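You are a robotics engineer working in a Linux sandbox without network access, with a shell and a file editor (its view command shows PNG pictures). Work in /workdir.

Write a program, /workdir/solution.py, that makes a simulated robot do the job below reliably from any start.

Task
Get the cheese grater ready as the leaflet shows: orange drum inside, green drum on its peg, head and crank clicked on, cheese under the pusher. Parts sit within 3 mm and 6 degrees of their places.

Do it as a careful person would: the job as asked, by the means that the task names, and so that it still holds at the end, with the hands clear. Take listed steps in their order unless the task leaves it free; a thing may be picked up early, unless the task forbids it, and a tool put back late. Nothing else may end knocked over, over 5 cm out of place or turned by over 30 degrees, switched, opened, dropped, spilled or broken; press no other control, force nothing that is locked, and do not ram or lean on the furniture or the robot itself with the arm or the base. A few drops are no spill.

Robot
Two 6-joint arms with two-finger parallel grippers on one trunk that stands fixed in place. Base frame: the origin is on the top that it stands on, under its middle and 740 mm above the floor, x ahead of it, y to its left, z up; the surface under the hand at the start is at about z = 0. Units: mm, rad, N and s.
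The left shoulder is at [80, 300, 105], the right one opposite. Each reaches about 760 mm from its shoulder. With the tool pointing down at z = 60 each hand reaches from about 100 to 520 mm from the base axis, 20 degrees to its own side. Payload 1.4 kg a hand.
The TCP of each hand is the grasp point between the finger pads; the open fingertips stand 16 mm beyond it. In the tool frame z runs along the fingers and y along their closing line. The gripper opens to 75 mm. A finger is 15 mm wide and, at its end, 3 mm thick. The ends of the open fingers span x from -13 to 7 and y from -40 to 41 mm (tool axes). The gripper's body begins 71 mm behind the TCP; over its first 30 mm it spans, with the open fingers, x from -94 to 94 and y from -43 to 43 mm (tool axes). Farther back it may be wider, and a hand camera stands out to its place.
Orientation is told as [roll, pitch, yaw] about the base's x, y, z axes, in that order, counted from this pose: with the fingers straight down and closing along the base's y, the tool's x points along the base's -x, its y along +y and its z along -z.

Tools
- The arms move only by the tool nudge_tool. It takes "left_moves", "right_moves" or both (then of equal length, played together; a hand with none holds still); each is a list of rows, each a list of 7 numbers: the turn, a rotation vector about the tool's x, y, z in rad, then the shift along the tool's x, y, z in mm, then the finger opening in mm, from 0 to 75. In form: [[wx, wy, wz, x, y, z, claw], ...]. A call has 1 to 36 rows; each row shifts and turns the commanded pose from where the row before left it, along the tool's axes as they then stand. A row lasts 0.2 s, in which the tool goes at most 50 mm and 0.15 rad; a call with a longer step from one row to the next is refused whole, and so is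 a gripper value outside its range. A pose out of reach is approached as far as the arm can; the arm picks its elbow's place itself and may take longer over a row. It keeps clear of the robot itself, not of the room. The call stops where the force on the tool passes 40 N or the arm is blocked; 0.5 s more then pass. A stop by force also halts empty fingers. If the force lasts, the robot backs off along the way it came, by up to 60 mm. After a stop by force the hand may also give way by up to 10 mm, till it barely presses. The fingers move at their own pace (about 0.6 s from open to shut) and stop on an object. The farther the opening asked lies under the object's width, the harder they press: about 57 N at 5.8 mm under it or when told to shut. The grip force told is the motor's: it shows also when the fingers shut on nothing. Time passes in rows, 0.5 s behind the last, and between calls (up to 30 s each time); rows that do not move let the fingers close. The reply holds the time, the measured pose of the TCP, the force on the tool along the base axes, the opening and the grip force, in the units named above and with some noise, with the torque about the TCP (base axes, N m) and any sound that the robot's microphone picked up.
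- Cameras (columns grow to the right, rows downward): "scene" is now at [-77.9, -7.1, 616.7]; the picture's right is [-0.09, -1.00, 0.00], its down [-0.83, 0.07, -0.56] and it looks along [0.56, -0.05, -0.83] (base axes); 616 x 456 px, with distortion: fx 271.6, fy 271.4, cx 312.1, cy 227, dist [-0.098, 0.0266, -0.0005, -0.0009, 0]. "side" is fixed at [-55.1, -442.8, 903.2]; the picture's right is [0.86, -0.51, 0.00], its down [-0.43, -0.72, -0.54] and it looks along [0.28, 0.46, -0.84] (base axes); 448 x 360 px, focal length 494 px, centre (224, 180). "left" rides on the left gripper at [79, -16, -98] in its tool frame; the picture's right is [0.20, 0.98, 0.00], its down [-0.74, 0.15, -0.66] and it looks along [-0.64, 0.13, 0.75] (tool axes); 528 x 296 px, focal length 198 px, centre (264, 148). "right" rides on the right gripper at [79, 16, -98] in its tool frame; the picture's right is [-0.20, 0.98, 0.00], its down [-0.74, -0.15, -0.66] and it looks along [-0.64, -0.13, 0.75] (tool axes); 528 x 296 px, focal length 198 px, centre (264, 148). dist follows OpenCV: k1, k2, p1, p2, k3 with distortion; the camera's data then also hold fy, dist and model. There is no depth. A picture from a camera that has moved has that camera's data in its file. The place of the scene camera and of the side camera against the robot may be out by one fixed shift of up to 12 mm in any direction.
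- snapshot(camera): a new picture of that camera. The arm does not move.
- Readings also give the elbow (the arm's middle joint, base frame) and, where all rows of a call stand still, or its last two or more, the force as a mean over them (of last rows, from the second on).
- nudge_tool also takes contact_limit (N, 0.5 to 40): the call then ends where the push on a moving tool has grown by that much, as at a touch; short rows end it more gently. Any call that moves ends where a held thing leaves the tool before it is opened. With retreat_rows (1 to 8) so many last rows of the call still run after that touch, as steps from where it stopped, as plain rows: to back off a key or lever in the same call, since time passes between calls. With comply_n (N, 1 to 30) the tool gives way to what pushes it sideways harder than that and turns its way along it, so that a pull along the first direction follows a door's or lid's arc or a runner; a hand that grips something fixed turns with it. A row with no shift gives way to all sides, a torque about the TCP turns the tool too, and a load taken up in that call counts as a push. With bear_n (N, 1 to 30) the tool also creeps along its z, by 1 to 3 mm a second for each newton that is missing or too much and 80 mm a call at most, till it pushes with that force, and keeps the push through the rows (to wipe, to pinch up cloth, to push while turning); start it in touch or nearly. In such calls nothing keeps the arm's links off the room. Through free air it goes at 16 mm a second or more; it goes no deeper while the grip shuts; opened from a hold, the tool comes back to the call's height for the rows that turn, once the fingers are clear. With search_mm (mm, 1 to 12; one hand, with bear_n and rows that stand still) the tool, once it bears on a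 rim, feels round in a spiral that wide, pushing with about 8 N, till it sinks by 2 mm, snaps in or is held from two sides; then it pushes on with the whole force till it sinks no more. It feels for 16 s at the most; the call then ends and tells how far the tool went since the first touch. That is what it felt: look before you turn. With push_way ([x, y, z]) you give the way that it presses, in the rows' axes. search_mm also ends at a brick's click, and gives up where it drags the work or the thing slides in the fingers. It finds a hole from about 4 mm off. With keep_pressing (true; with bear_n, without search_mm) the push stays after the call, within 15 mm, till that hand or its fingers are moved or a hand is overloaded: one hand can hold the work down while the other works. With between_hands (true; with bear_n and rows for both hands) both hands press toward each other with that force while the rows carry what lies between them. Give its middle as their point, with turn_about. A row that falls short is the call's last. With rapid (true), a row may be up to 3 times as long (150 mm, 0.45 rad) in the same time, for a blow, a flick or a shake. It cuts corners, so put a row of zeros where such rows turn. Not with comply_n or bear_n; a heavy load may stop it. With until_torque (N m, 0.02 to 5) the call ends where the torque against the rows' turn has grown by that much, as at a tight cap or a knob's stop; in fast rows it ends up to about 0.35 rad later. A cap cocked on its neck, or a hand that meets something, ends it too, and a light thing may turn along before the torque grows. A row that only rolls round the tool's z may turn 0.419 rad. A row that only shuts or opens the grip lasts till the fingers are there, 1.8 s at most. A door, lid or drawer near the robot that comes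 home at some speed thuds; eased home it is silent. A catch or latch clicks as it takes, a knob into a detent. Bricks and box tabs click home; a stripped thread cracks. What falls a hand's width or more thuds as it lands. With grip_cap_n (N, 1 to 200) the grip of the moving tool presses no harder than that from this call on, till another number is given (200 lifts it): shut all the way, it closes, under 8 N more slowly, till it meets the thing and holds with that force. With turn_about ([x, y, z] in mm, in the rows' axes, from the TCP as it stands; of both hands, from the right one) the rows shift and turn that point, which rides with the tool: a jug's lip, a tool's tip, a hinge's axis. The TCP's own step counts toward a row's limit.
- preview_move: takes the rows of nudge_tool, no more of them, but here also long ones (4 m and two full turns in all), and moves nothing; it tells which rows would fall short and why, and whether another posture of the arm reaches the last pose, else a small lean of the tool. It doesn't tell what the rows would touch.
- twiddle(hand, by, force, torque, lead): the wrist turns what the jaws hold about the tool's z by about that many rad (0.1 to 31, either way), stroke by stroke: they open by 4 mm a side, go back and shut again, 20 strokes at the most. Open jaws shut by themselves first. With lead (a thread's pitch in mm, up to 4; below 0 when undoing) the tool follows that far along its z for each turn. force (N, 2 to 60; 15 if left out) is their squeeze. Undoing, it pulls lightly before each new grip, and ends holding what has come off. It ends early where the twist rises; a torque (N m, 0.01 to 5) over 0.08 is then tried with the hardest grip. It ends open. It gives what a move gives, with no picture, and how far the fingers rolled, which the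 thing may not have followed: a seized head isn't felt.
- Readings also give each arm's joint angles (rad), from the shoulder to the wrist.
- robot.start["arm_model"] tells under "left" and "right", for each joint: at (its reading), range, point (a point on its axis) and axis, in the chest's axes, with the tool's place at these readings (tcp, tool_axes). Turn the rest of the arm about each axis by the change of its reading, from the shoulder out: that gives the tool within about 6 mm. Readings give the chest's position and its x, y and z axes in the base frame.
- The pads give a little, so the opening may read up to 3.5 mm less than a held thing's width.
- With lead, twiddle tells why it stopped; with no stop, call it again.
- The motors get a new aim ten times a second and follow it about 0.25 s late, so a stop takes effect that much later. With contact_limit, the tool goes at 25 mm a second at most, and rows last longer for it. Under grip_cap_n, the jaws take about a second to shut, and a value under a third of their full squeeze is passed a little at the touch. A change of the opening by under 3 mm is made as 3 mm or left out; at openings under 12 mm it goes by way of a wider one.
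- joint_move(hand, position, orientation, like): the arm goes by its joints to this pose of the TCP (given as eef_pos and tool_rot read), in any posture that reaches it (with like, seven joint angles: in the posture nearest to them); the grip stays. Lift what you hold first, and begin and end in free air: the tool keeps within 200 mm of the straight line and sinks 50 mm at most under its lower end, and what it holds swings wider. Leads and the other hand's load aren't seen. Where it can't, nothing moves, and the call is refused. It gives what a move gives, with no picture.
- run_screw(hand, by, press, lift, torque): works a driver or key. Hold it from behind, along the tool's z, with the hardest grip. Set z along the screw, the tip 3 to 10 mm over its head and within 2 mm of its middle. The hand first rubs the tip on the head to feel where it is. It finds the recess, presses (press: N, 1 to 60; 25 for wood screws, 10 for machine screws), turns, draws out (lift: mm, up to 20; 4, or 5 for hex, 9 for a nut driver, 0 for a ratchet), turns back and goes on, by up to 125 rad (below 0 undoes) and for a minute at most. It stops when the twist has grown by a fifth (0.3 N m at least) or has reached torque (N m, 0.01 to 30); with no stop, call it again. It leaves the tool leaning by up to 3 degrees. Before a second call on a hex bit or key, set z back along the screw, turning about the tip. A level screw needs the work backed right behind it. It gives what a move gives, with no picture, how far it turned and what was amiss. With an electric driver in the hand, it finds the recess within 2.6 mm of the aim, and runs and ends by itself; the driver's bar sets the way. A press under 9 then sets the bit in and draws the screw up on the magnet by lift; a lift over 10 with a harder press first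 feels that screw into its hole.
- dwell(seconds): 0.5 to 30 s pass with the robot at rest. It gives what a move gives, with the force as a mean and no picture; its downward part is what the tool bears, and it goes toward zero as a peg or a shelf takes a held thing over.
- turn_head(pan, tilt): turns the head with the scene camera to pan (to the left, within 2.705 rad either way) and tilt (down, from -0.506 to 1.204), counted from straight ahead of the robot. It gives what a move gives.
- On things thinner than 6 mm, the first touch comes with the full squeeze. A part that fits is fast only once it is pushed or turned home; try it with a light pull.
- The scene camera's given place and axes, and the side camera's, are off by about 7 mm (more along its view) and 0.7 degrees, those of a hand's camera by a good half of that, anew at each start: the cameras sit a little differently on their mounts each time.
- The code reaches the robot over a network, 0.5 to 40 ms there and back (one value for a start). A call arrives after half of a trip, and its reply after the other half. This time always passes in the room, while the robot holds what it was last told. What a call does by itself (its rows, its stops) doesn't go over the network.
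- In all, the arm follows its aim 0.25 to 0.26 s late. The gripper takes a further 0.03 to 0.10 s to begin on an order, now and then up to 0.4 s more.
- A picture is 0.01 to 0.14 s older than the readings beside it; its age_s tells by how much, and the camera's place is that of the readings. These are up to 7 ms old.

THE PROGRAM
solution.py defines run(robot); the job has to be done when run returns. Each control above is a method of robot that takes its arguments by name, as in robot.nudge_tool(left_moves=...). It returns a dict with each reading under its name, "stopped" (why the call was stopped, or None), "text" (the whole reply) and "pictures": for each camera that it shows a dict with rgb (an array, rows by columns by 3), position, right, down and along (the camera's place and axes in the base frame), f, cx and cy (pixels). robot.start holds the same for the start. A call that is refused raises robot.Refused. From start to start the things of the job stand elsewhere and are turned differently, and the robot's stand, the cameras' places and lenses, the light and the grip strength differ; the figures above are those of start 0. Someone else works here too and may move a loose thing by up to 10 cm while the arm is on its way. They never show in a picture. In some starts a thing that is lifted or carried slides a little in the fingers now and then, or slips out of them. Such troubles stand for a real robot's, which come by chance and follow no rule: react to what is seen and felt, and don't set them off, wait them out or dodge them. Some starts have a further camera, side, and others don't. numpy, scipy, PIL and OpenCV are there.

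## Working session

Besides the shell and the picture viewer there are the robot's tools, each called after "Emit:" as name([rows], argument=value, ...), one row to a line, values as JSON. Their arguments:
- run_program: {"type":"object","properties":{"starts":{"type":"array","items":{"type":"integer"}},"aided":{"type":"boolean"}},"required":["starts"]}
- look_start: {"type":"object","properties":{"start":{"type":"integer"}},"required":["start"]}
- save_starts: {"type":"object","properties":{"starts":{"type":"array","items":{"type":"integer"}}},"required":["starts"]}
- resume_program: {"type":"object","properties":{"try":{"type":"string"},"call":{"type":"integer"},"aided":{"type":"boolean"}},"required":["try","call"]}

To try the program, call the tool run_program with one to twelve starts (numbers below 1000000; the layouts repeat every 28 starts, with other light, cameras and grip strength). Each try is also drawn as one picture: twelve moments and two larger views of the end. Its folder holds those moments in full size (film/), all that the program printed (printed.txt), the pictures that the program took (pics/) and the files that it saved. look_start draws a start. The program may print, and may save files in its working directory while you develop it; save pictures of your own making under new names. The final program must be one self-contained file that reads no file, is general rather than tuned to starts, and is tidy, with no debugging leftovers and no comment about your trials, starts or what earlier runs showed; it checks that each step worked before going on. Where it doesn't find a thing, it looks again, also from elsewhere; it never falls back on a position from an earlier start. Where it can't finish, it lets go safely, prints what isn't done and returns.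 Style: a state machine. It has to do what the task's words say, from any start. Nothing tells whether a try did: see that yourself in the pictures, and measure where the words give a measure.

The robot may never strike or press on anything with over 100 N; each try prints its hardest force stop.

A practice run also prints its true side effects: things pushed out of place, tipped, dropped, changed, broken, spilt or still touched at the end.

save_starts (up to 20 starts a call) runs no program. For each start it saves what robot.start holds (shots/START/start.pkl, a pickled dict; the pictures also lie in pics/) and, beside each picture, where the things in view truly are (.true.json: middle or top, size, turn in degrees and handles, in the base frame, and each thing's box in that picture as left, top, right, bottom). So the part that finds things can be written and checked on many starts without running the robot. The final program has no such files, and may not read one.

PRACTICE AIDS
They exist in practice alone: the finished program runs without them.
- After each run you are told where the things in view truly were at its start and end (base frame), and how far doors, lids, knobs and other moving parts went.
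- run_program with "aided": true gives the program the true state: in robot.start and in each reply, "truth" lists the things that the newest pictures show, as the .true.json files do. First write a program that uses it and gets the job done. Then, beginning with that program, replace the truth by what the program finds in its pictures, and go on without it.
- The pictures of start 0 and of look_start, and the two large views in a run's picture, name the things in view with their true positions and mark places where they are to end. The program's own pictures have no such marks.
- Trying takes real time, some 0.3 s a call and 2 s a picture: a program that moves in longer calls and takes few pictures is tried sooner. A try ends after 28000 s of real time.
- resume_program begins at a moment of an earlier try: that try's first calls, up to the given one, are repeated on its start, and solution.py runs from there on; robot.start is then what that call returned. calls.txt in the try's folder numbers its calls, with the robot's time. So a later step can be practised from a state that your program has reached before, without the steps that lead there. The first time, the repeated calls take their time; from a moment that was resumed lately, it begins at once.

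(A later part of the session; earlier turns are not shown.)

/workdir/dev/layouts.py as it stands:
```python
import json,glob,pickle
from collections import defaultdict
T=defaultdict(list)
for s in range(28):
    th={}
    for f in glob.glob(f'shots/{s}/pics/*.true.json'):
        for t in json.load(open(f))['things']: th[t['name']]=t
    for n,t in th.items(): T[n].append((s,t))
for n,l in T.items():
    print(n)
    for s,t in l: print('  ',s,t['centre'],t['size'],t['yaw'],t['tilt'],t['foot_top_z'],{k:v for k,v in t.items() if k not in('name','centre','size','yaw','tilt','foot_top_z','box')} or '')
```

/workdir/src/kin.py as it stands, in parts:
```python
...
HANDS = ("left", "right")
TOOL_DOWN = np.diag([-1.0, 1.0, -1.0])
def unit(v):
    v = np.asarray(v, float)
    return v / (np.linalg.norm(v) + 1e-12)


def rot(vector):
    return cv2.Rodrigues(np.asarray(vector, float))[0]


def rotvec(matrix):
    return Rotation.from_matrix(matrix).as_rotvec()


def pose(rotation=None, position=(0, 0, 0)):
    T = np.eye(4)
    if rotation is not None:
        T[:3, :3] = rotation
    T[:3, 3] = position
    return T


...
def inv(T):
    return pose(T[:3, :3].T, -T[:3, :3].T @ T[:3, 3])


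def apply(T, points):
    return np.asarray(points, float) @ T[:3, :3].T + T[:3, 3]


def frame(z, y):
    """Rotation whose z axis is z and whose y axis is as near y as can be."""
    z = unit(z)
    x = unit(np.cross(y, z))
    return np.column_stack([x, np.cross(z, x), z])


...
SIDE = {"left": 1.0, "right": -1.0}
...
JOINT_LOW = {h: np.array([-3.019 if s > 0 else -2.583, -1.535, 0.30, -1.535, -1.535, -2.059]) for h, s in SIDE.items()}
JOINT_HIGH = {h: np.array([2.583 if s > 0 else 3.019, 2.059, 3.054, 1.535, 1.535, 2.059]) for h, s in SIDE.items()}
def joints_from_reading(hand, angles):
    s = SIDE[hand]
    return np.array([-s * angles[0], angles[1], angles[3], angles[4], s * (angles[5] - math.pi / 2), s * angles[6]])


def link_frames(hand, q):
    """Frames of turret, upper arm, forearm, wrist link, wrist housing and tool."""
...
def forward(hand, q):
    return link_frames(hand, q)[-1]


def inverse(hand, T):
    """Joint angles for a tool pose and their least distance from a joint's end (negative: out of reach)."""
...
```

View /workdir/runs/004_start0/film.png

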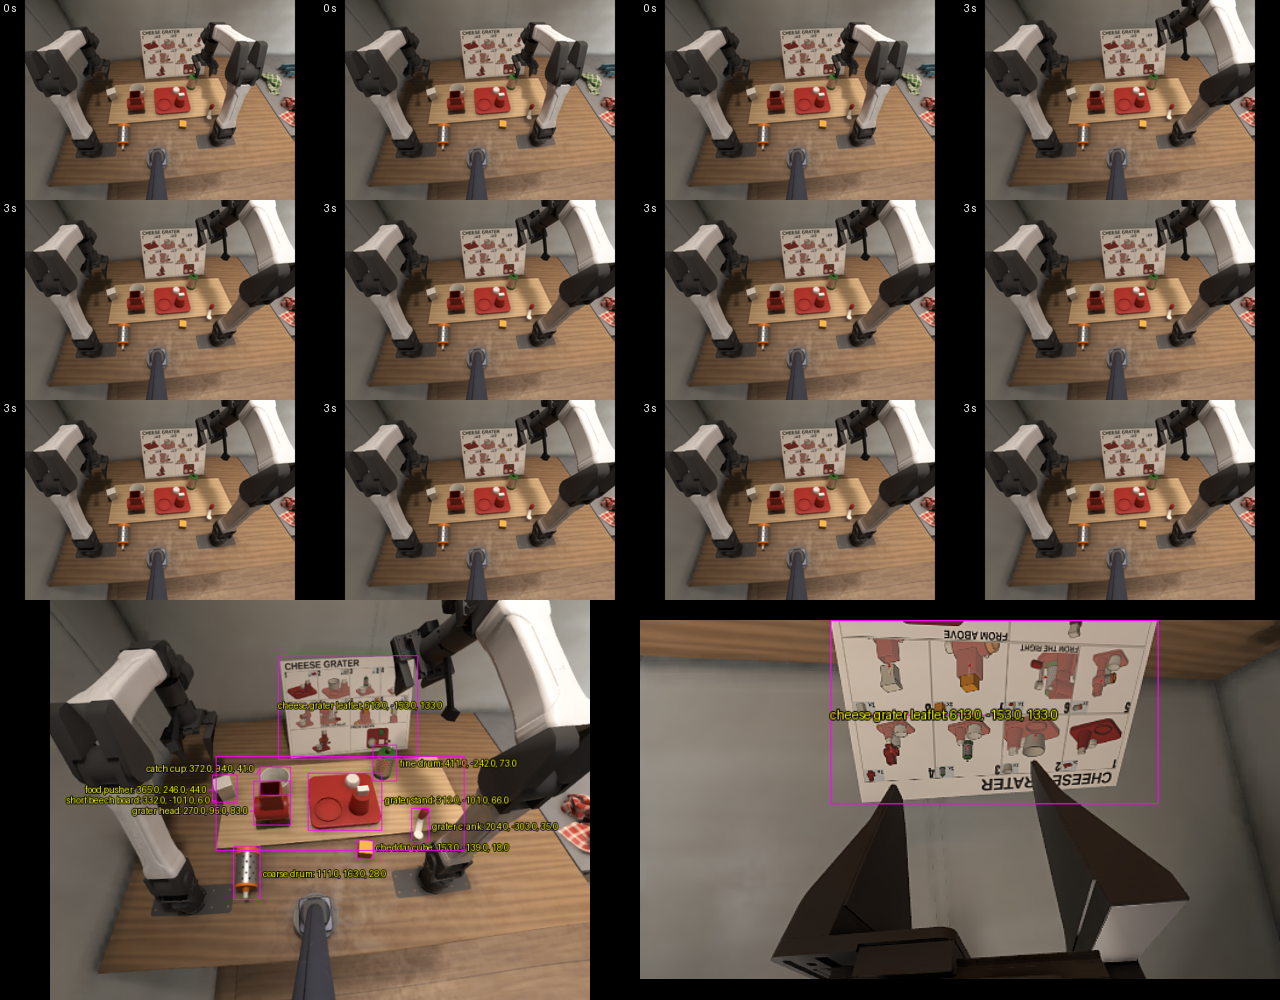

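```bash
cd /workdir
cat > src/probe_lib.py <<'E'

import pickle
def ortho(M):
    u,_,v=np.linalg.svd(M); return u@v
CAM={h:pose(ortho(np.column_stack([unit([0.2*s,0.98,0]),unit([-0.74,0.15*s,-0.66]),unit([-0.64,0.13*s,0.75])])),(79,-16*s,-98)) for h,s in SIDE.items()}
def rpy(T): return Rotation.from_matrix(T[:3,:3]@TOOL_DOWN).as_euler('xyz')
SPH=np.array([[0,40,10,12],[0,-40,10,12],[-10,45,-25,22],[-10,-45,-25,22],[-25,50,-60,35],[-25,-50,-60,35],[-44,0,-90,55],[-44,0,-160,55],[20,0,-110,25],[50,0,-110,25],[85,0,-105,35]],float)
class Probe:
    def __init__(s,robot):
        s.robot=robot; s.log=[('start',{},robot.start)]; s.r=robot.start; s.truth={t['name']:t for t in robot.start.get('truth',[])}
        s.cmd={h:s.read(h) for h in HANDS}; s.claw={h:75 for h in HANDS}
    def read(s,h): return pose(Rotation.from_euler('xyz',s.r[h+'_tool_rot']).as_matrix()@TOOL_DOWN,s.r[h+'_eef_pos'])
    def q(s,h): return joints_from_reading(h,s.r[h+'_joint angles'])
    def call(s,name,**kw):
        try: r=getattr(s.robot,name)(**kw)
        except s.robot.Refused as e:
            print('REFUSED',name,e); return None
        if 'clock' in r: s.r=r
        if r['stopped']: print('STOP',len(s.log),r['stopped'])
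        for t in r.get('truth') or []: s.truth[t['name']]=t
        s.log.append((name,kw,r)); return r
    def clear(s,h,q):
        T=forward(h,q); P=apply(T,SPH[:,:3]); d=P[:,2]-12
        for n,t in s.truth.items():
            if 'size' not in t or 'board' in n: continue
            L=(P-t['centre'])@rot(Z*math.radians(t['yaw'])); sz=np.array(t['size'])/2
            if t['tilt']>30: sz=np.array([sz.max(),sz.max(),t['centre'][2]])
            e=np.abs(L)-sz; dd=np.linalg.norm(np.maximum(e,0),axis=1)+np.minimum(e.max(1),0)
            if 'leaflet' in n: dd=np.maximum(dd,(L-[0,-96,-132])@unit([0,-265,185]))
            d=np.minimum(d,dd)
        d=np.minimum(d,np.hypot(P[:,0]+10,P[:,1])-70)
        return (d-SPH[:,3]).min()
    def free(s,h,a,b,m=10): return all(s.clear(h,a+(b-a)*t)>m for t in np.linspace(0.1,1,20))
    def follow(s,h,poses,**kw):
        rows=[];T=s.cmd[h]
        for P in poses:
            D=inv(T)@P; rows.append([*rotvec(D[:3,:3]),*D[:3,3],s.claw[h]]); T=P
        s.cmd[h]=T
        for i in range(0,len(rows),36): r=s.call('nudge_tool',**{h+'_moves':[[float(v) for v in x] for x in rows[i:i+36]]},**kw)
        return r
    def goq(s,h,q):
        a=inverse(h,s.cmd[h])[0]; path=[a,q]
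        if not s.free(h,a,q):
            rng=np.random.default_rng(0)
            for k in range(300):
                v=np.clip((a+q)/2+rng.normal(size=6)*0.02*min(k,30)-[0,.2,.2,0,0,0],JOINT_LOW[h]+.05,JOINT_HIGH[h]-.05); v[2]=max(v[2],.6); v[4]=np.clip(v[4],-1.3,1.3)
                if s.free(h,a,v) and s.free(h,v,q): path=[a,v,q]; break
            else: print('no path'); return False
        P=[]
        for a,b in zip(path,path[1:]):
            F=[forward(h,a+(b-a)*t) for t in np.linspace(0,1,21)]
            n=int(max(max(np.linalg.norm((inv(A)@B)[:3,3])/35,np.linalg.norm(rotvec((inv(A)@B)[:3,:3]))/.13) for A,B in zip(F,F[1:]))*20)+1
            P+=[forward(h,a+(b-a)*t) for t in np.linspace(0,1,n+1)[1:]]
        s.follow(h,P+P[-1:])
        D=inv(s.cmd[h])@s.read(h); print(len(s.log),h,'err',np.round(D[:3,3],1),np.round(s.q(h)-q,3))
        return True
    def lookq(s,h,target,eye,px=(264,75),m=18):
        best=None; ray=unit([(px[0]-264)/197.5,(px[1]-148)/197.5,1]); A=frame(ray,Y)
        for r in np.arange(0,6.28,0.13):
            C=pose(frame(np.subtract(target,eye),[.01,.02,1])@rot(Z*r)@A.T,eye); q,room=inverse(h,C@inv(CAM[h]))
            if room<0.04 or abs(q[4])>1.3 or q[2]<.6: continue
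            c=s.clear(h,q)
            if c<m: continue
            sc=min(c,60)/60+min(room,.3)-0.1*np.abs(q-s.q(h)).max()
            if best is None or sc>best[0]: best=(sc,q)
        return None if best is None else best[1]
    def look(s,h,target,eye,tag='',**kw):
        q=s.lookq(h,target,eye,**kw)
        if q is None or not s.goq(h,q): return False
        s.snap(h,tag); return True
    def snap(s,c,tag=''):
        r=s.call('snapshot',camera=c); r['tag']=tag; r['state']={k:v for k,v in s.r.items() if k not in ('pictures','text','truth')}
        print('pic',len(s.log)-1,c,tag)
    def save(s): pickle.dump(s.log,open('log.pkl','wb'))
PARK={h:np.array([0.5*s,-0.5,1.5,1.2,0,0]) for h,s in SIDE.items()}
E
cat > src/probe2.py <<'E'

def run(robot):
    p=Probe(robot)
    try:
        for h in HANDS: p.goq(h,PARK[h])
        def dirs():
            for el in (80,55,30,12):
                for az in range(0,360,180 if el==80 else 60):
                    yield az,el,np.array([math.cos(math.radians(az))*math.cos(math.radians(el)),math.sin(math.radians(az))*math.cos(math.radians(el)),math.sin(math.radians(el))])
        h='right'
        for y,z in [(-10,190),(-110,190),(-210,190),(-300,190),(-10,115),(-110,115),(-210,115),(-300,115),(-60,45),(-260,45)]:
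            t=np.array([517+z*.7,y,z])
            for d in (110,140,170,200):
                if p.look(h,t,t+d*unit([-.8,0,.6]),'leaflet',px=(264,90)): break
        for h,names in (('right',[('grater stand',190),('fine drum',170),('grater crank',130),('cheddar cube',150)]),('left',[('grater head',180),('catch cup',150),('food pusher',150),('coarse drum',160)])):
            for n,d in names:
                c=np.array(p.truth[n]['centre']);k=0
                for az,el,v in dirs():
                    if 'cube' in n and k>2: break
                    k+=p.look(h,c,c+d*v,f'{n} {az} {el}')
            p.goq(h,PARK[h])
    finally: p.save()
E
cat src/kin.py src/probe_lib.py src/probe2.py > solution.py
```

```text
(no output)
```

Emit:
run_program(starts=[0], aided=true)

```text
start 0: the program ran to its end; ended at 56 s after 28 calls; force stops 0; side effects: none; picture: runs/005_start0/film.png
truly, at the start (base frame, mm): grater stand middle [312.0, -101.0, 66.0], turned -89.0 degrees; catch cup middle [372.0, 94.0, 41.0], turned -171.0 degrees; coarse drum middle [111.0, 163.0, 28.0], turned -92.0 degrees; fine drum middle [411.0, -242.0, 73.0], turned -91.0 degrees; cheddar cube middle [153.0, -139.0, 18.0], turned -12.0 degrees; food pusher middle [365.0, 246.0, 44.0], turned 110.0 degrees; grater head middle [270.0, 95.0, 83.0], turned -89.0 degrees; grater crank middle [204.0, -303.0, 35.0], turned -27.0 degrees; short beech board middle [332.0, -101.0, 6.0], turned -89.0 degrees; cheese grater leaflet middle [613.0, -153.0, 133.0], turned -88.0 degrees
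truly, at the end (base frame, mm): grater stand middle [312.0, -101.0, 66.0], turned -89.0 degrees; catch cup middle [372.0, 94.0, 41.0], turned -171.0 degrees; coarse drum middle [111.0, 163.0, 28.0], turned -92.0 degrees; fine drum middle [411.0, -242.0, 73.0], turned -91.0 degrees; cheddar cube middle [153.0, -139.0, 18.0], turned -12.0 degrees; food pusher middle [365.0, 246.0, 44.0], turned 110.0 degrees; grater head middle [270.0, 95.0, 83.0], turned -89.0 degrees; grater crank middle [204.0, -303.0, 35.0], turned -27.0 degrees; short beech board middle [332.0, -101.0, 6.0], turned -89.0 degrees
2 left err [ 1.6  2.2 -1.9] [ 0.015  0.001 -0.006  0.013 -0.009 -0.003]
3 right err [-2.6  1.1 -0.1] [-0.001 -0.004  0.004 -0.013  0.012  0.012]
4 right err [-1.1 -3.5 -4.7] [-0.003 -0.023  0.032  0.001 -0.007  0.007]
pic 4 right leaflet
6 right err [-2.2 -4.9  8.2] [ 0.001  0.025 -0.014  0.004 -0.01  -0.006]
pic 6 right leaflet
8 right err [-1.  -5.1  7.4] [ 0.004  0.011  0.01  -0.015 -0.01  -0.007]
pic 8 right leaflet
10 right err [ 0.5  7.1 -4.6] [ 0.002 -0.014 -0.005 -0.003 -0.01  -0.007]
pic 10 right leaflet
12 right err [-3.9  4.3 -5.7] [-0.012 -0.012 -0.     0.002  0.018  0.011]
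pic 12 right leaflet
14 right err [-2.5  2.2  4.7] [ 0.003  0.015 -0.013 -0.01  -0.015 -0.01 ]
pic 14 right leaflet
16 right err [-0.7 -7.5  4.6] [ 0.002  0.008  0.014 -0.007 -0.013 -0.006]
pic 16 right leaflet
18 right err [ 0.9 -0.4 -2.8] [-0.001 -0.019  0.022 -0.013 -0.008 -0.007]
pic 18 right leaflet
20 right err [-4.8  0.2  0.4] [-0.006  0.011  0.001  0.005 -0.008  0.005]
pic 20 right fine drum 240 55
24 right err [-3.9  6.7 -2.5] [ 0.009  0.01  -0.017 -0.004 -0.019 -0.017]
pic 24 right cheddar cube 180 30
26 right err [-36.4 -14.9 -38.9] [-0.005 -0.117 -0.135  0.1   -0.091 -0.501]
pic 26 right cheddar cube 240 30
28 right err [ 25.   99.  -95.8] [-0.641 -0.367  0.343 -0.102  1.512  0.374]
29 left err [ 2.2  2.6 -0.9] [ 0.018  0.001 -0.001  0.01  -0.011 -0.005]
```

```bash
cd /workdir && cat > dev/mont.py <<'E'
import sys,pickle,numpy as np,cv2
def mont(ims,cols,out='dev/v.png'):
    h=max(i.shape[0] for i in ims);w=max(i.shape[1] for i in ims);rows=-(-len(ims)//cols)
    W=np.zeros((rows*h,cols*w,3),np.uint8)
    for k,i in enumerate(ims): W[k//cols*h:k//cols*h+i.shape[0],k%cols*w:k%cols*w+i.shape[1]]=i
    cv2.imwrite(out,W[:,:,::-1])
def lab(im,t):
    im=np.ascontiguousarray(im); cv2.putText(im,t,(3,13),0,.45,(0,0,0),3); cv2.putText(im,t,(3,13),0,.45,(255,255,0),1); return im
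if __name__=='__main__':
    # mont.py RUN cols scale id[:x0,y0,x1,y1] ...   (hand pictures are shown turned by 180 deg if scale<0)
    import glob
    run=glob.glob(f'runs/{int(sys.argv[1]):03d}_*')[0];cols=int(sys.argv[2]);sc=float(sys.argv[3]);ims=[]
    for a in sys.argv[4:]:
        i,_,box=a.partition(':')
        if '-' in i: lo,hi=map(int,i.split('-'))
        else: lo=hi=int(i)
        for n in range(lo,hi+1):
          for f in sorted(glob.glob(f'{run}/pics/{n:03d}_*.png')):
            im=cv2.imread(f)[:,:,::-1]
            if box: x0,y0,x1,y1=map(int,box.split(',')); im=im[y0:y1,x0:x1]
            if sc<0 and ('left' in f or 'right' in f): im=im[::-1,::-1]
            im=cv2.resize(im,None,fx=abs(sc),fy=abs(sc),interpolation=cv2.INTER_CUBIC if abs(sc)>1 else cv2.INTER_AREA)
            ims.append(lab(im,f.split('/')[-1][:-4]))
    mont(ims,cols)
E
python3 -c "
import pickle
L=pickle.load(open('runs/005_start0/log.pkl','rb'))
for i,(n,k,r) in enumerate(L):
    x=[l for l in r['text'].split('\n') if not any(l.startswith(a) for a in ('left_','right_','clock','chest','head','taken','right joints','left joints'))]
    if x: print(i,x)
"; python3 dev/mont.py 5 3 -1 4-18
```

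```text
25 ["right hand out of reach, approached as far as the arm can: row 10 (row 10: the arm would meet the robot's body; short by 8.0 mm and 0.087 rad)"]
27 ['right hand out of reach, approached as far as the arm can: row 12 (row 12: joint 5 at its end (1 is at the shoulder); short by 31.0 mm and 0.087 rad)']
```

View /workdir/dev/v.png

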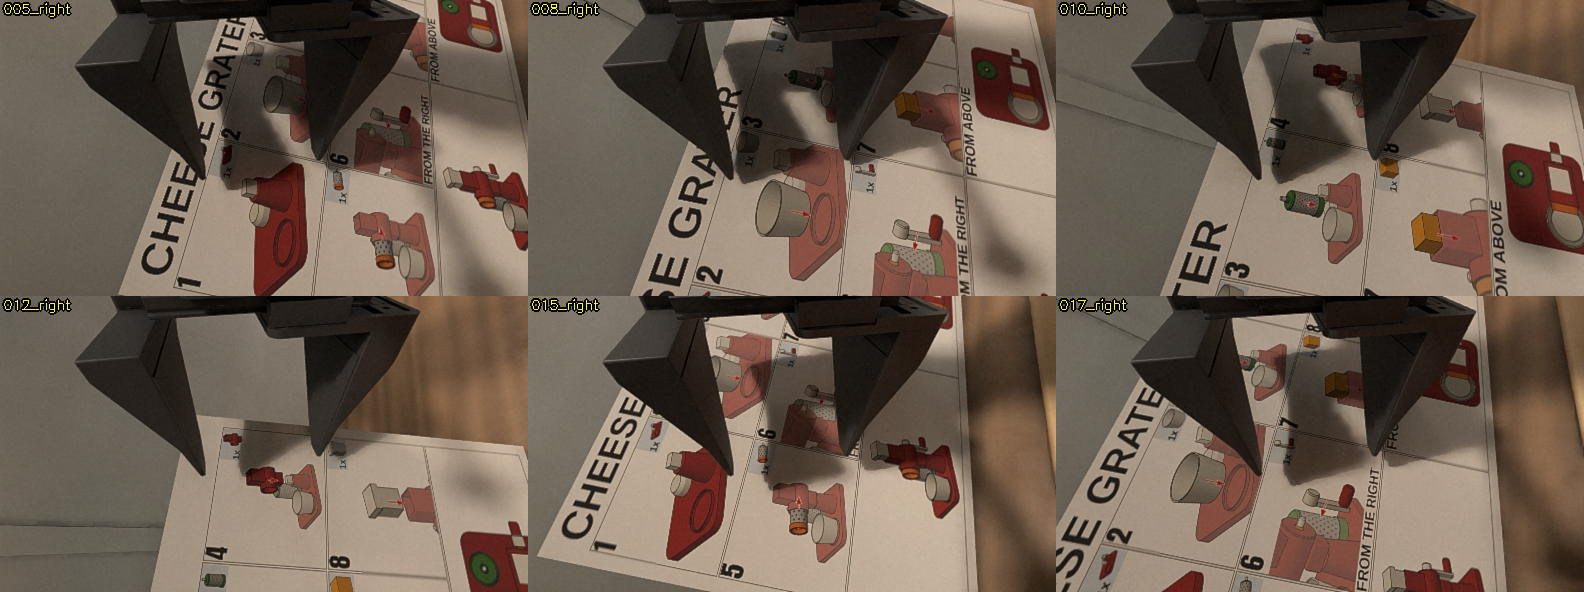

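```bash
cd /workdir && python3 - <<'E'
import cv2,numpy as np,sys
sys.path.insert(0,'dev')
from mont import *
def c(f,x0,y0,x1,y1):
    im=cv2.imread(f'runs/005_start0/pics/{f}_right.png')[::-1,::-1,::-1][y0:y1,x0:x1]
    im=np.rot90(im,-1); s=500/max(im.shape[:2])
    return cv2.resize(im,None,fx=s,fy=s,interpolation=cv2.INTER_CUBIC)
ims=[c('015',230,170,330,280),c('017',180,170,330,296),c('012',350,170,450,250),c('015',330,125,440,230),c('010',430,125,528,270),c('010',340,190,490,296)]
mont([np.clip(i*1.5,0,255).astype(np.uint8) for i in ims],3)
E
cat >> src/probe_lib.py <<'E'

def views(p,h,c,dmin,dmax,n,seed=0,tries=6000):
    rng=np.random.default_rng(seed); out=[]
    for k in range(tries):
        v=unit(rng.normal(size=3)); eye=c+v*rng.uniform(dmin,dmax)
        if eye[2]<50: continue
        px=(rng.uniform(130,400),rng.uniform(60,110)) if k%3 else (rng.choice([70,460]),rng.uniform(80,200))
        A=frame(unit([(px[0]-264)/197.5,(px[1]-148)/197.5,1]),Y)
        C=pose(frame(-v,rng.normal(size=3))@A.T,eye); q,room=inverse(h,C@inv(CAM[h]))
        if room<.04 or abs(q[4])>1.3 or q[2]<.6 or q[2]>2.3: continue
        if p.clear(h,q)<22: continue
        P=apply(forward(h,q),SPH[:,:3]); L=link_frames(h,q); a,b=L[1][:3,3],L[2][:3,3]
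        if min((np.linalg.norm(P-(a+(b-a)*t),axis=1)-SPH[:,3]).min() for t in np.linspace(-.3,1,8))<65: continue
        if (np.abs(P[:,1]+300*SIDE[h])<130).any(): continue
        out.append((v,q))
    if not out: return []
    sel=[out[0]]
    while len(sel)<min(n,len(out)): sel.append(min(out,key=lambda o:max(o[0]@s[0] for s in sel)))
    res=[];q=p.q(h);sel=[s[1] for s in sel]
    while sel:
        i=int(np.argmin([np.abs(s-q).sum() for s in sel])); q=sel.pop(i); res.append(q)
    return res
E
cat > src/probe2.py <<'E'

def run(robot):
    p=Probe(robot)
    try:
        for h in HANDS: p.goq(h,PARK[h])
        p.snap('scene');p.snap('side')
        for h,names in (('right',[('grater stand',190,10),('fine drum',150,7),('grater crank',130,7),('cheddar cube',150,2)]),('left',[('grater stand',200,5),('grater head',160,12),('catch cup',140,5),('food pusher',130,7),('coarse drum',150,5)])):
            for n,d,k in names:
                c=np.array(p.truth[n]['centre'])
                for q in views(p,h,c,d*.8,d*1.3,k):
                    if p.goq(h,q): p.snap(h,n)
            p.goq(h,PARK[h])
    finally: p.save()
E
cat src/kin.py src/probe_lib.py src/probe2.py > solution.py
```

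```text
(no output)
```

View /workdir/dev/v.png

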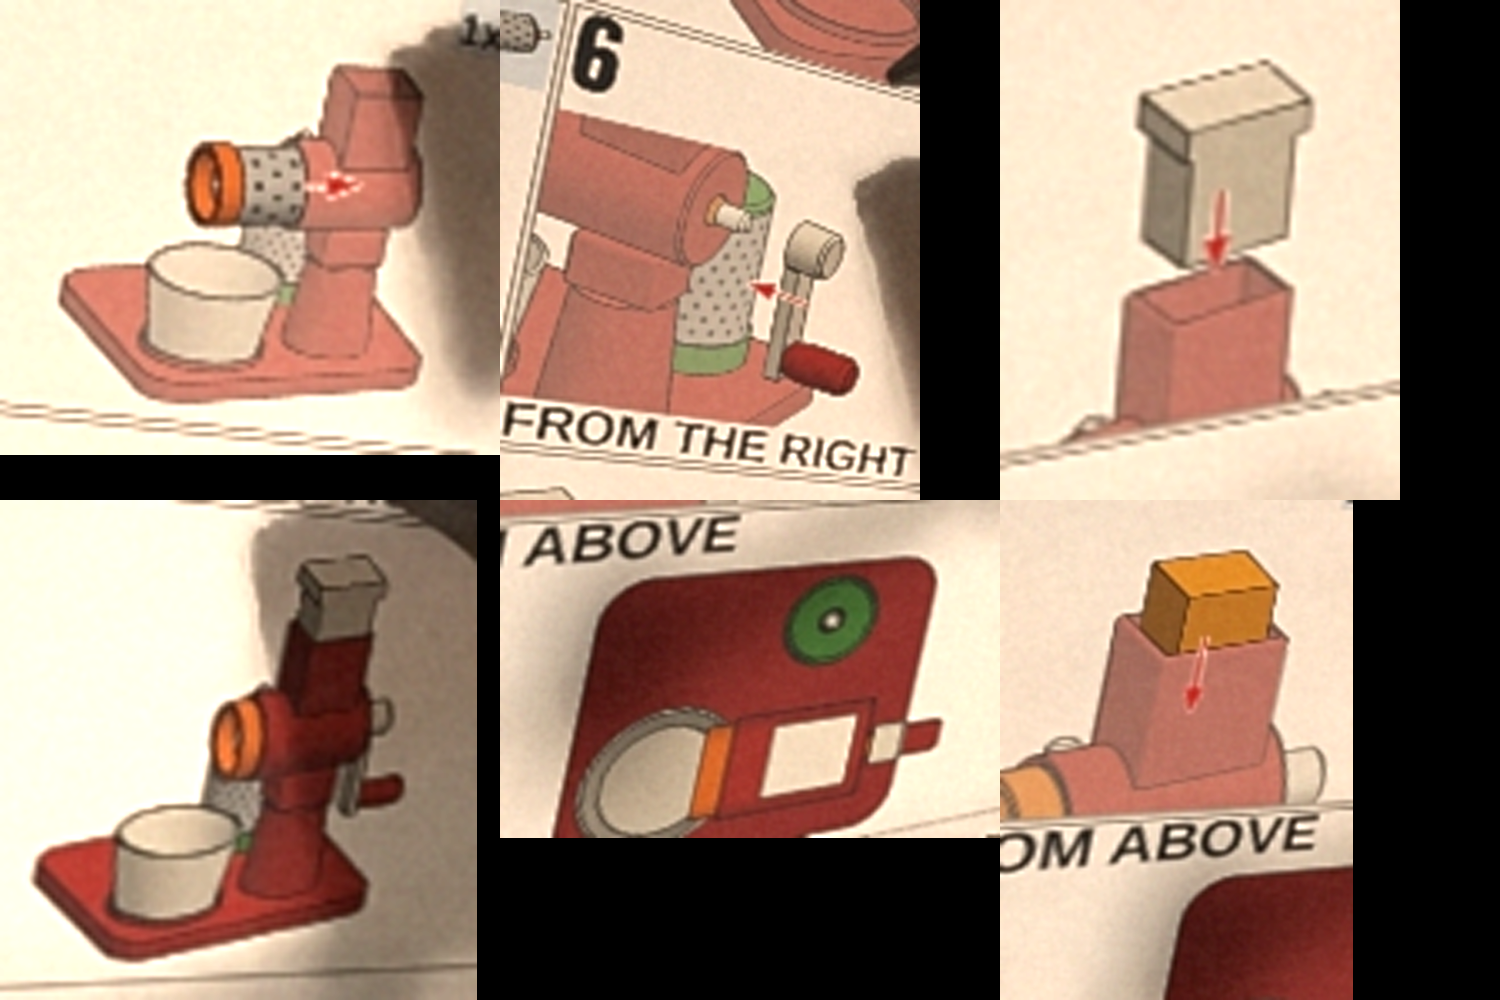

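Emit:
run_program(starts=[0], aided=true)

```text
start 0: the program ran to its end; ended at 119 s after 65 calls; force stops 0; side effects: none; picture: runs/006_start0/film.png
truly, at the start (base frame, mm): grater stand middle [312.0, -101.0, 66.0], turned -89.0 degrees; catch cup middle [372.0, 94.0, 41.0], turned -171.0 degrees; coarse drum middle [111.0, 163.0, 28.0], turned -92.0 degrees; fine drum middle [411.0, -242.0, 73.0], turned -91.0 degrees; cheddar cube middle [153.0, -139.0, 18.0], turned -12.0 degrees; food pusher middle [365.0, 246.0, 44.0], turned 110.0 degrees; grater head middle [270.0, 95.0, 83.0], turned -89.0 degrees; grater crank middle [204.0, -303.0, 35.0], turned -27.0 degrees; short beech board middle [332.0, -101.0, 6.0], turned -89.0 degrees; cheese grater leaflet middle [613.0, -153.0, 133.0], turned -88.0 degrees
truly, at the end (base frame, mm): grater stand middle [312.0, -101.0, 66.0], turned -89.0 degrees; catch cup middle [372.0, 94.0, 41.0], turned -171.0 degrees; coarse drum middle [111.0, 163.0, 28.0], turned -92.0 degrees; fine drum middle [411.0, -242.0, 73.0], turned -91.0 degrees; cheddar cube middle [153.0, -139.0, 18.0], turned -12.0 degrees; food pusher middle [365.0, 246.0, 44.0], turned 110.0 degrees; grater head middle [270.0, 95.0, 83.0], turned -89.0 degrees; grater crank middle [204.0, -303.0, 35.0], turned -27.0 degrees
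tand
16 right err [ 0.5 -4.  -0.7] [ 0.008 -0.004  0.005  0.012 -0.008  0.003]
pic 16 right grater stand
18 right err [-1.5 -1.4  0. ] [-0.006 -0.011 -0.004 -0.015  0.009 -0.006]
pic 18 right grater stand
20 right err [-1.3 -3.6 -2.3] [ 0.003 -0.005 -0.005 -0.012 -0.006 -0.007]
pic 20 right grater stand
22 right err [ 0.4 -0.3  0.1] [ 0.005  0.003 -0.004  0.003 -0.01   0.   ]
pic 22 right grater stand
24 right err [ 1.2 -2.2 -4.2] [-0.005 -0.006 -0.013  0.02   0.006 -0.006]
pic 24 right grater stand
27 right err [-8.9 -1.8 -3.6] [ 0.006 -0.017 -0.004 -0.016 -0.01   0.   ]
pic 27 right fine drum
29 right err [-1.2  4.3 -0.2] [ 0.004 -0.004 -0.008 -0.013 -0.008  0.002]
pic 29 right fine drum
31 right err [ 0.3 -1.  -0.3] [-0.002 -0.006  0.01  -0.012  0.01   0.007]
pic 31 right fine drum
33 right err [1.5 2.4 0.5] [ 0.001 -0.009 -0.     0.003 -0.008 -0.001]
pic 33 right fine drum
35 right err [ 2.1  1.  -2.7] [-0.004 -0.019  0.025 -0.019  0.013 -0.013]
pic 35 right fine drum
37 right err [-3.1  4.1 -1.3] [-0.006  0.009 -0.012 -0.01   0.006  0.01 ]
pic 37 right cheddar cube
39 right err [-2.1  4.4 -0.9] [-0.004  0.011 -0.009 -0.012  0.001  0.006]
pic 39 right cheddar cube
41 right err [ 5.7 -2.1  2.1] [-0.013 -0.001  0.015  0.008  0.005 -0.003]
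42 left err [ 0.7  1.4 -3.8] [ 0.003 -0.009 -0.002  0.006  0.004  0.006]
pic 42 left grater stand
44 left err [-5.3  1.5 -3.8] [-0.004 -0.017 -0.003  0.018  0.004  0.006]
pic 44 left grater stand
46 left err [ 2.7  2.8 -4.6] [ 0.003 -0.011 -0.001 -0.011 -0.01   0.011]
pic 46 left grater stand
48 left err [-1.1 -4.  -2. ] [-0.003 -0.006 -0.011  0.017  0.003 -0.01 ]
pic 48 left grater stand
50 left err [-4.  -7.9 -3.9] [ 0.005 -0.016 -0.005 -0.011 -0.011 -0.013]
pic 50 left grater stand
52 left err [ 1.8 -5.5 -4.5] [ 0.001 -0.016 -0.006 -0.007  0.005 -0.   ]
pic 52 left grater head
54 left err [-2.7 -5.3 -0.1] [-0.011  0.007 -0.009 -0.007 -0.014  0.008]
pic 54 left grater head
56 left err [-0.1 -4.7 -3.6] [-0.005 -0.02  -0.003  0.01   0.007  0.009]
pic 56 left food pusher
58 left err [ 1.5  0.9 -0.2] [-0.    -0.016  0.019 -0.015  0.008 -0.009]
pic 58 left food pusher
60 left err [-2.8  0.7  7.5] [ 0.006  0.017  0.009 -0.01  -0.008 -0.007]
pic 60 left food pusher
62 left err [ 3.5 -3.   4.2] [ 0.004  0.015 -0.006 -0.012 -0.015 -0.006]
pic 62 left food pusher
64 left err [2.8 1.9 3.4] [-0.005  0.015 -0.005  0.012  0.007  0.01 ]
pic 64 left food pusher
66 left err [-0.6  1.3  4.5] [ 0.008  0.008  0.006 -0.011 -0.002 -0.002]
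```

```bash
cd /workdir && grep -c "no path" runs/006_start0/printed.txt; python3 dev/mont.py 6 4 -0.8 5-70
```

```text
0
```

View /workdir/dev/v.png

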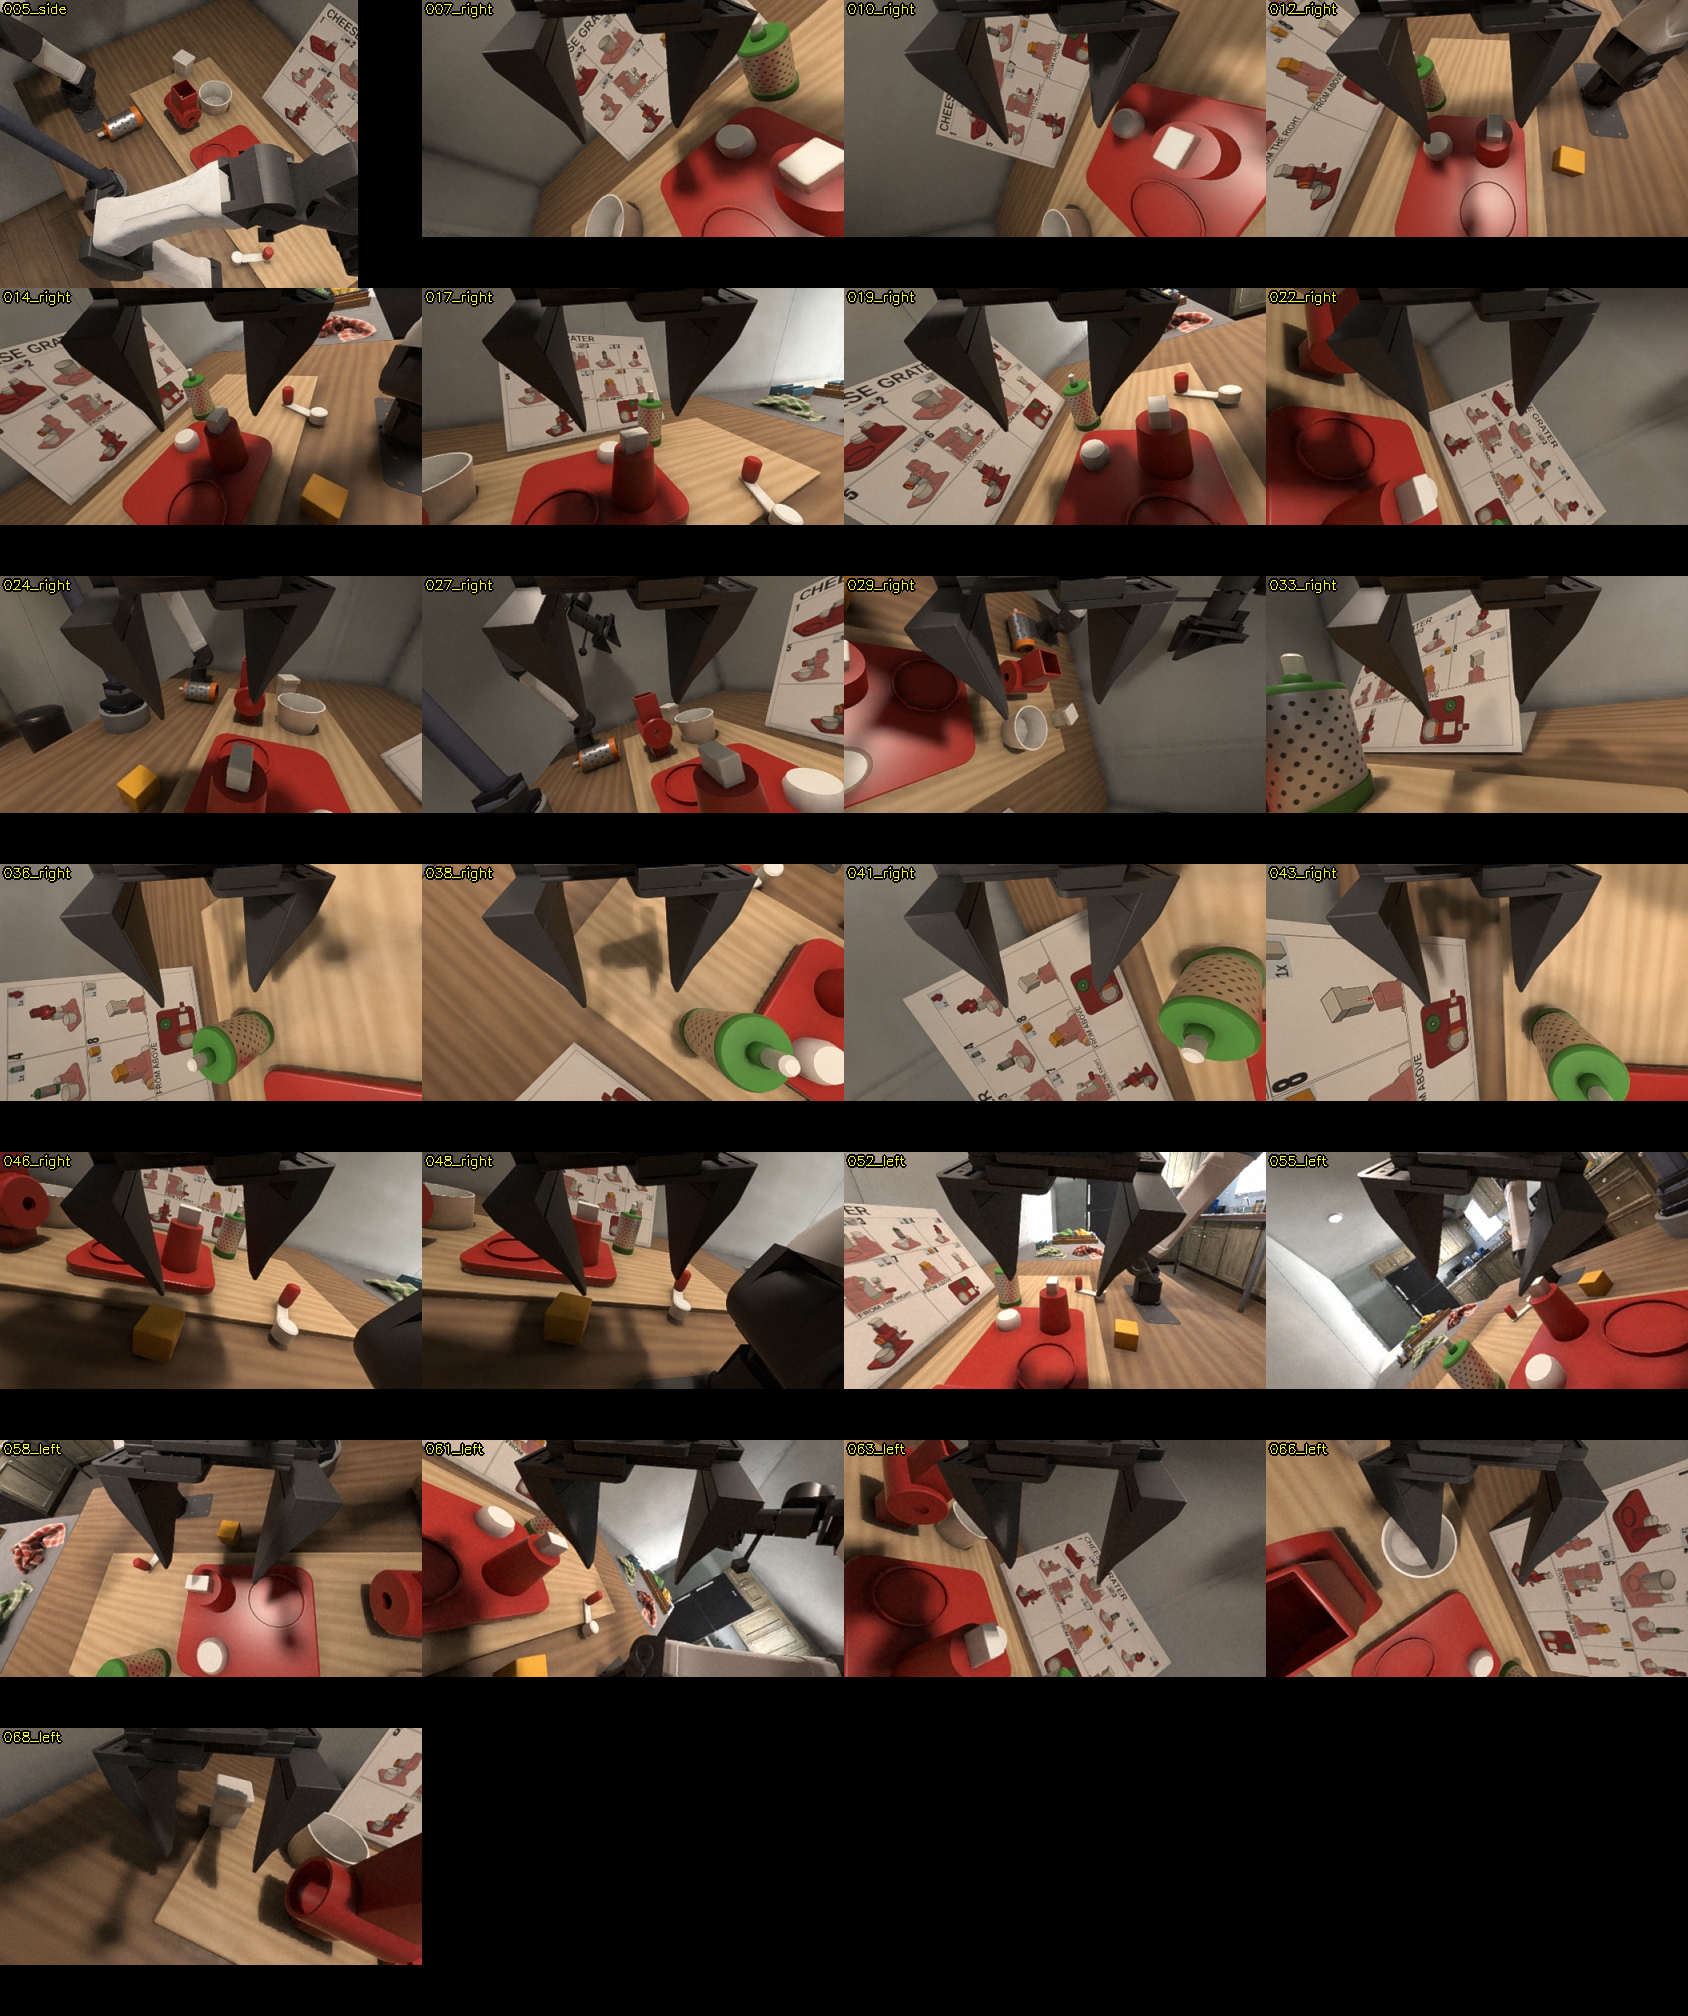

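```bash
cd /workdir && python3 - <<'E'
import cv2,numpy as np,sys,glob
sys.path.insert(0,'dev')
from mont import *
print([f[-14:] for f in sorted(glob.glob('runs/006_start0/pics/*.png'))][-8:])
def c(f,x0,y0,x1,y1):
    im=cv2.imread(glob.glob(f'runs/006_start0/pics/{f}_*.png')[0])[::-1,::-1,::-1][y0:y1,x0:x1]
    s=400/max(im.shape[:2])
    return cv2.resize(im,None,fx=s,fy=s,interpolation=cv2.INTER_CUBIC)
fs=[f.split('/')[-1][:3] for f in sorted(glob.glob('runs/006_start0/pics/*.png'))][-4:]
ims=[c('038',390,200,480,290),c('041',395,180,475,260),c('033',0,85,80,165),c('007',420,150,528,258),c('017',380,190,486,296),c('019',400,90,510,170),c('048',280,140,360,220),c('068',235,50,335,150)]+[c(f,0,0,528,296) for f in fs]
mont(ims,4)
E
```

```text
['s/063_left.png', 's/066_left.png', 's/068_left.png', 's/071_left.png', 's/073_left.png', 's/075_left.png', 's/078_left.png', 's/080_left.png']
```

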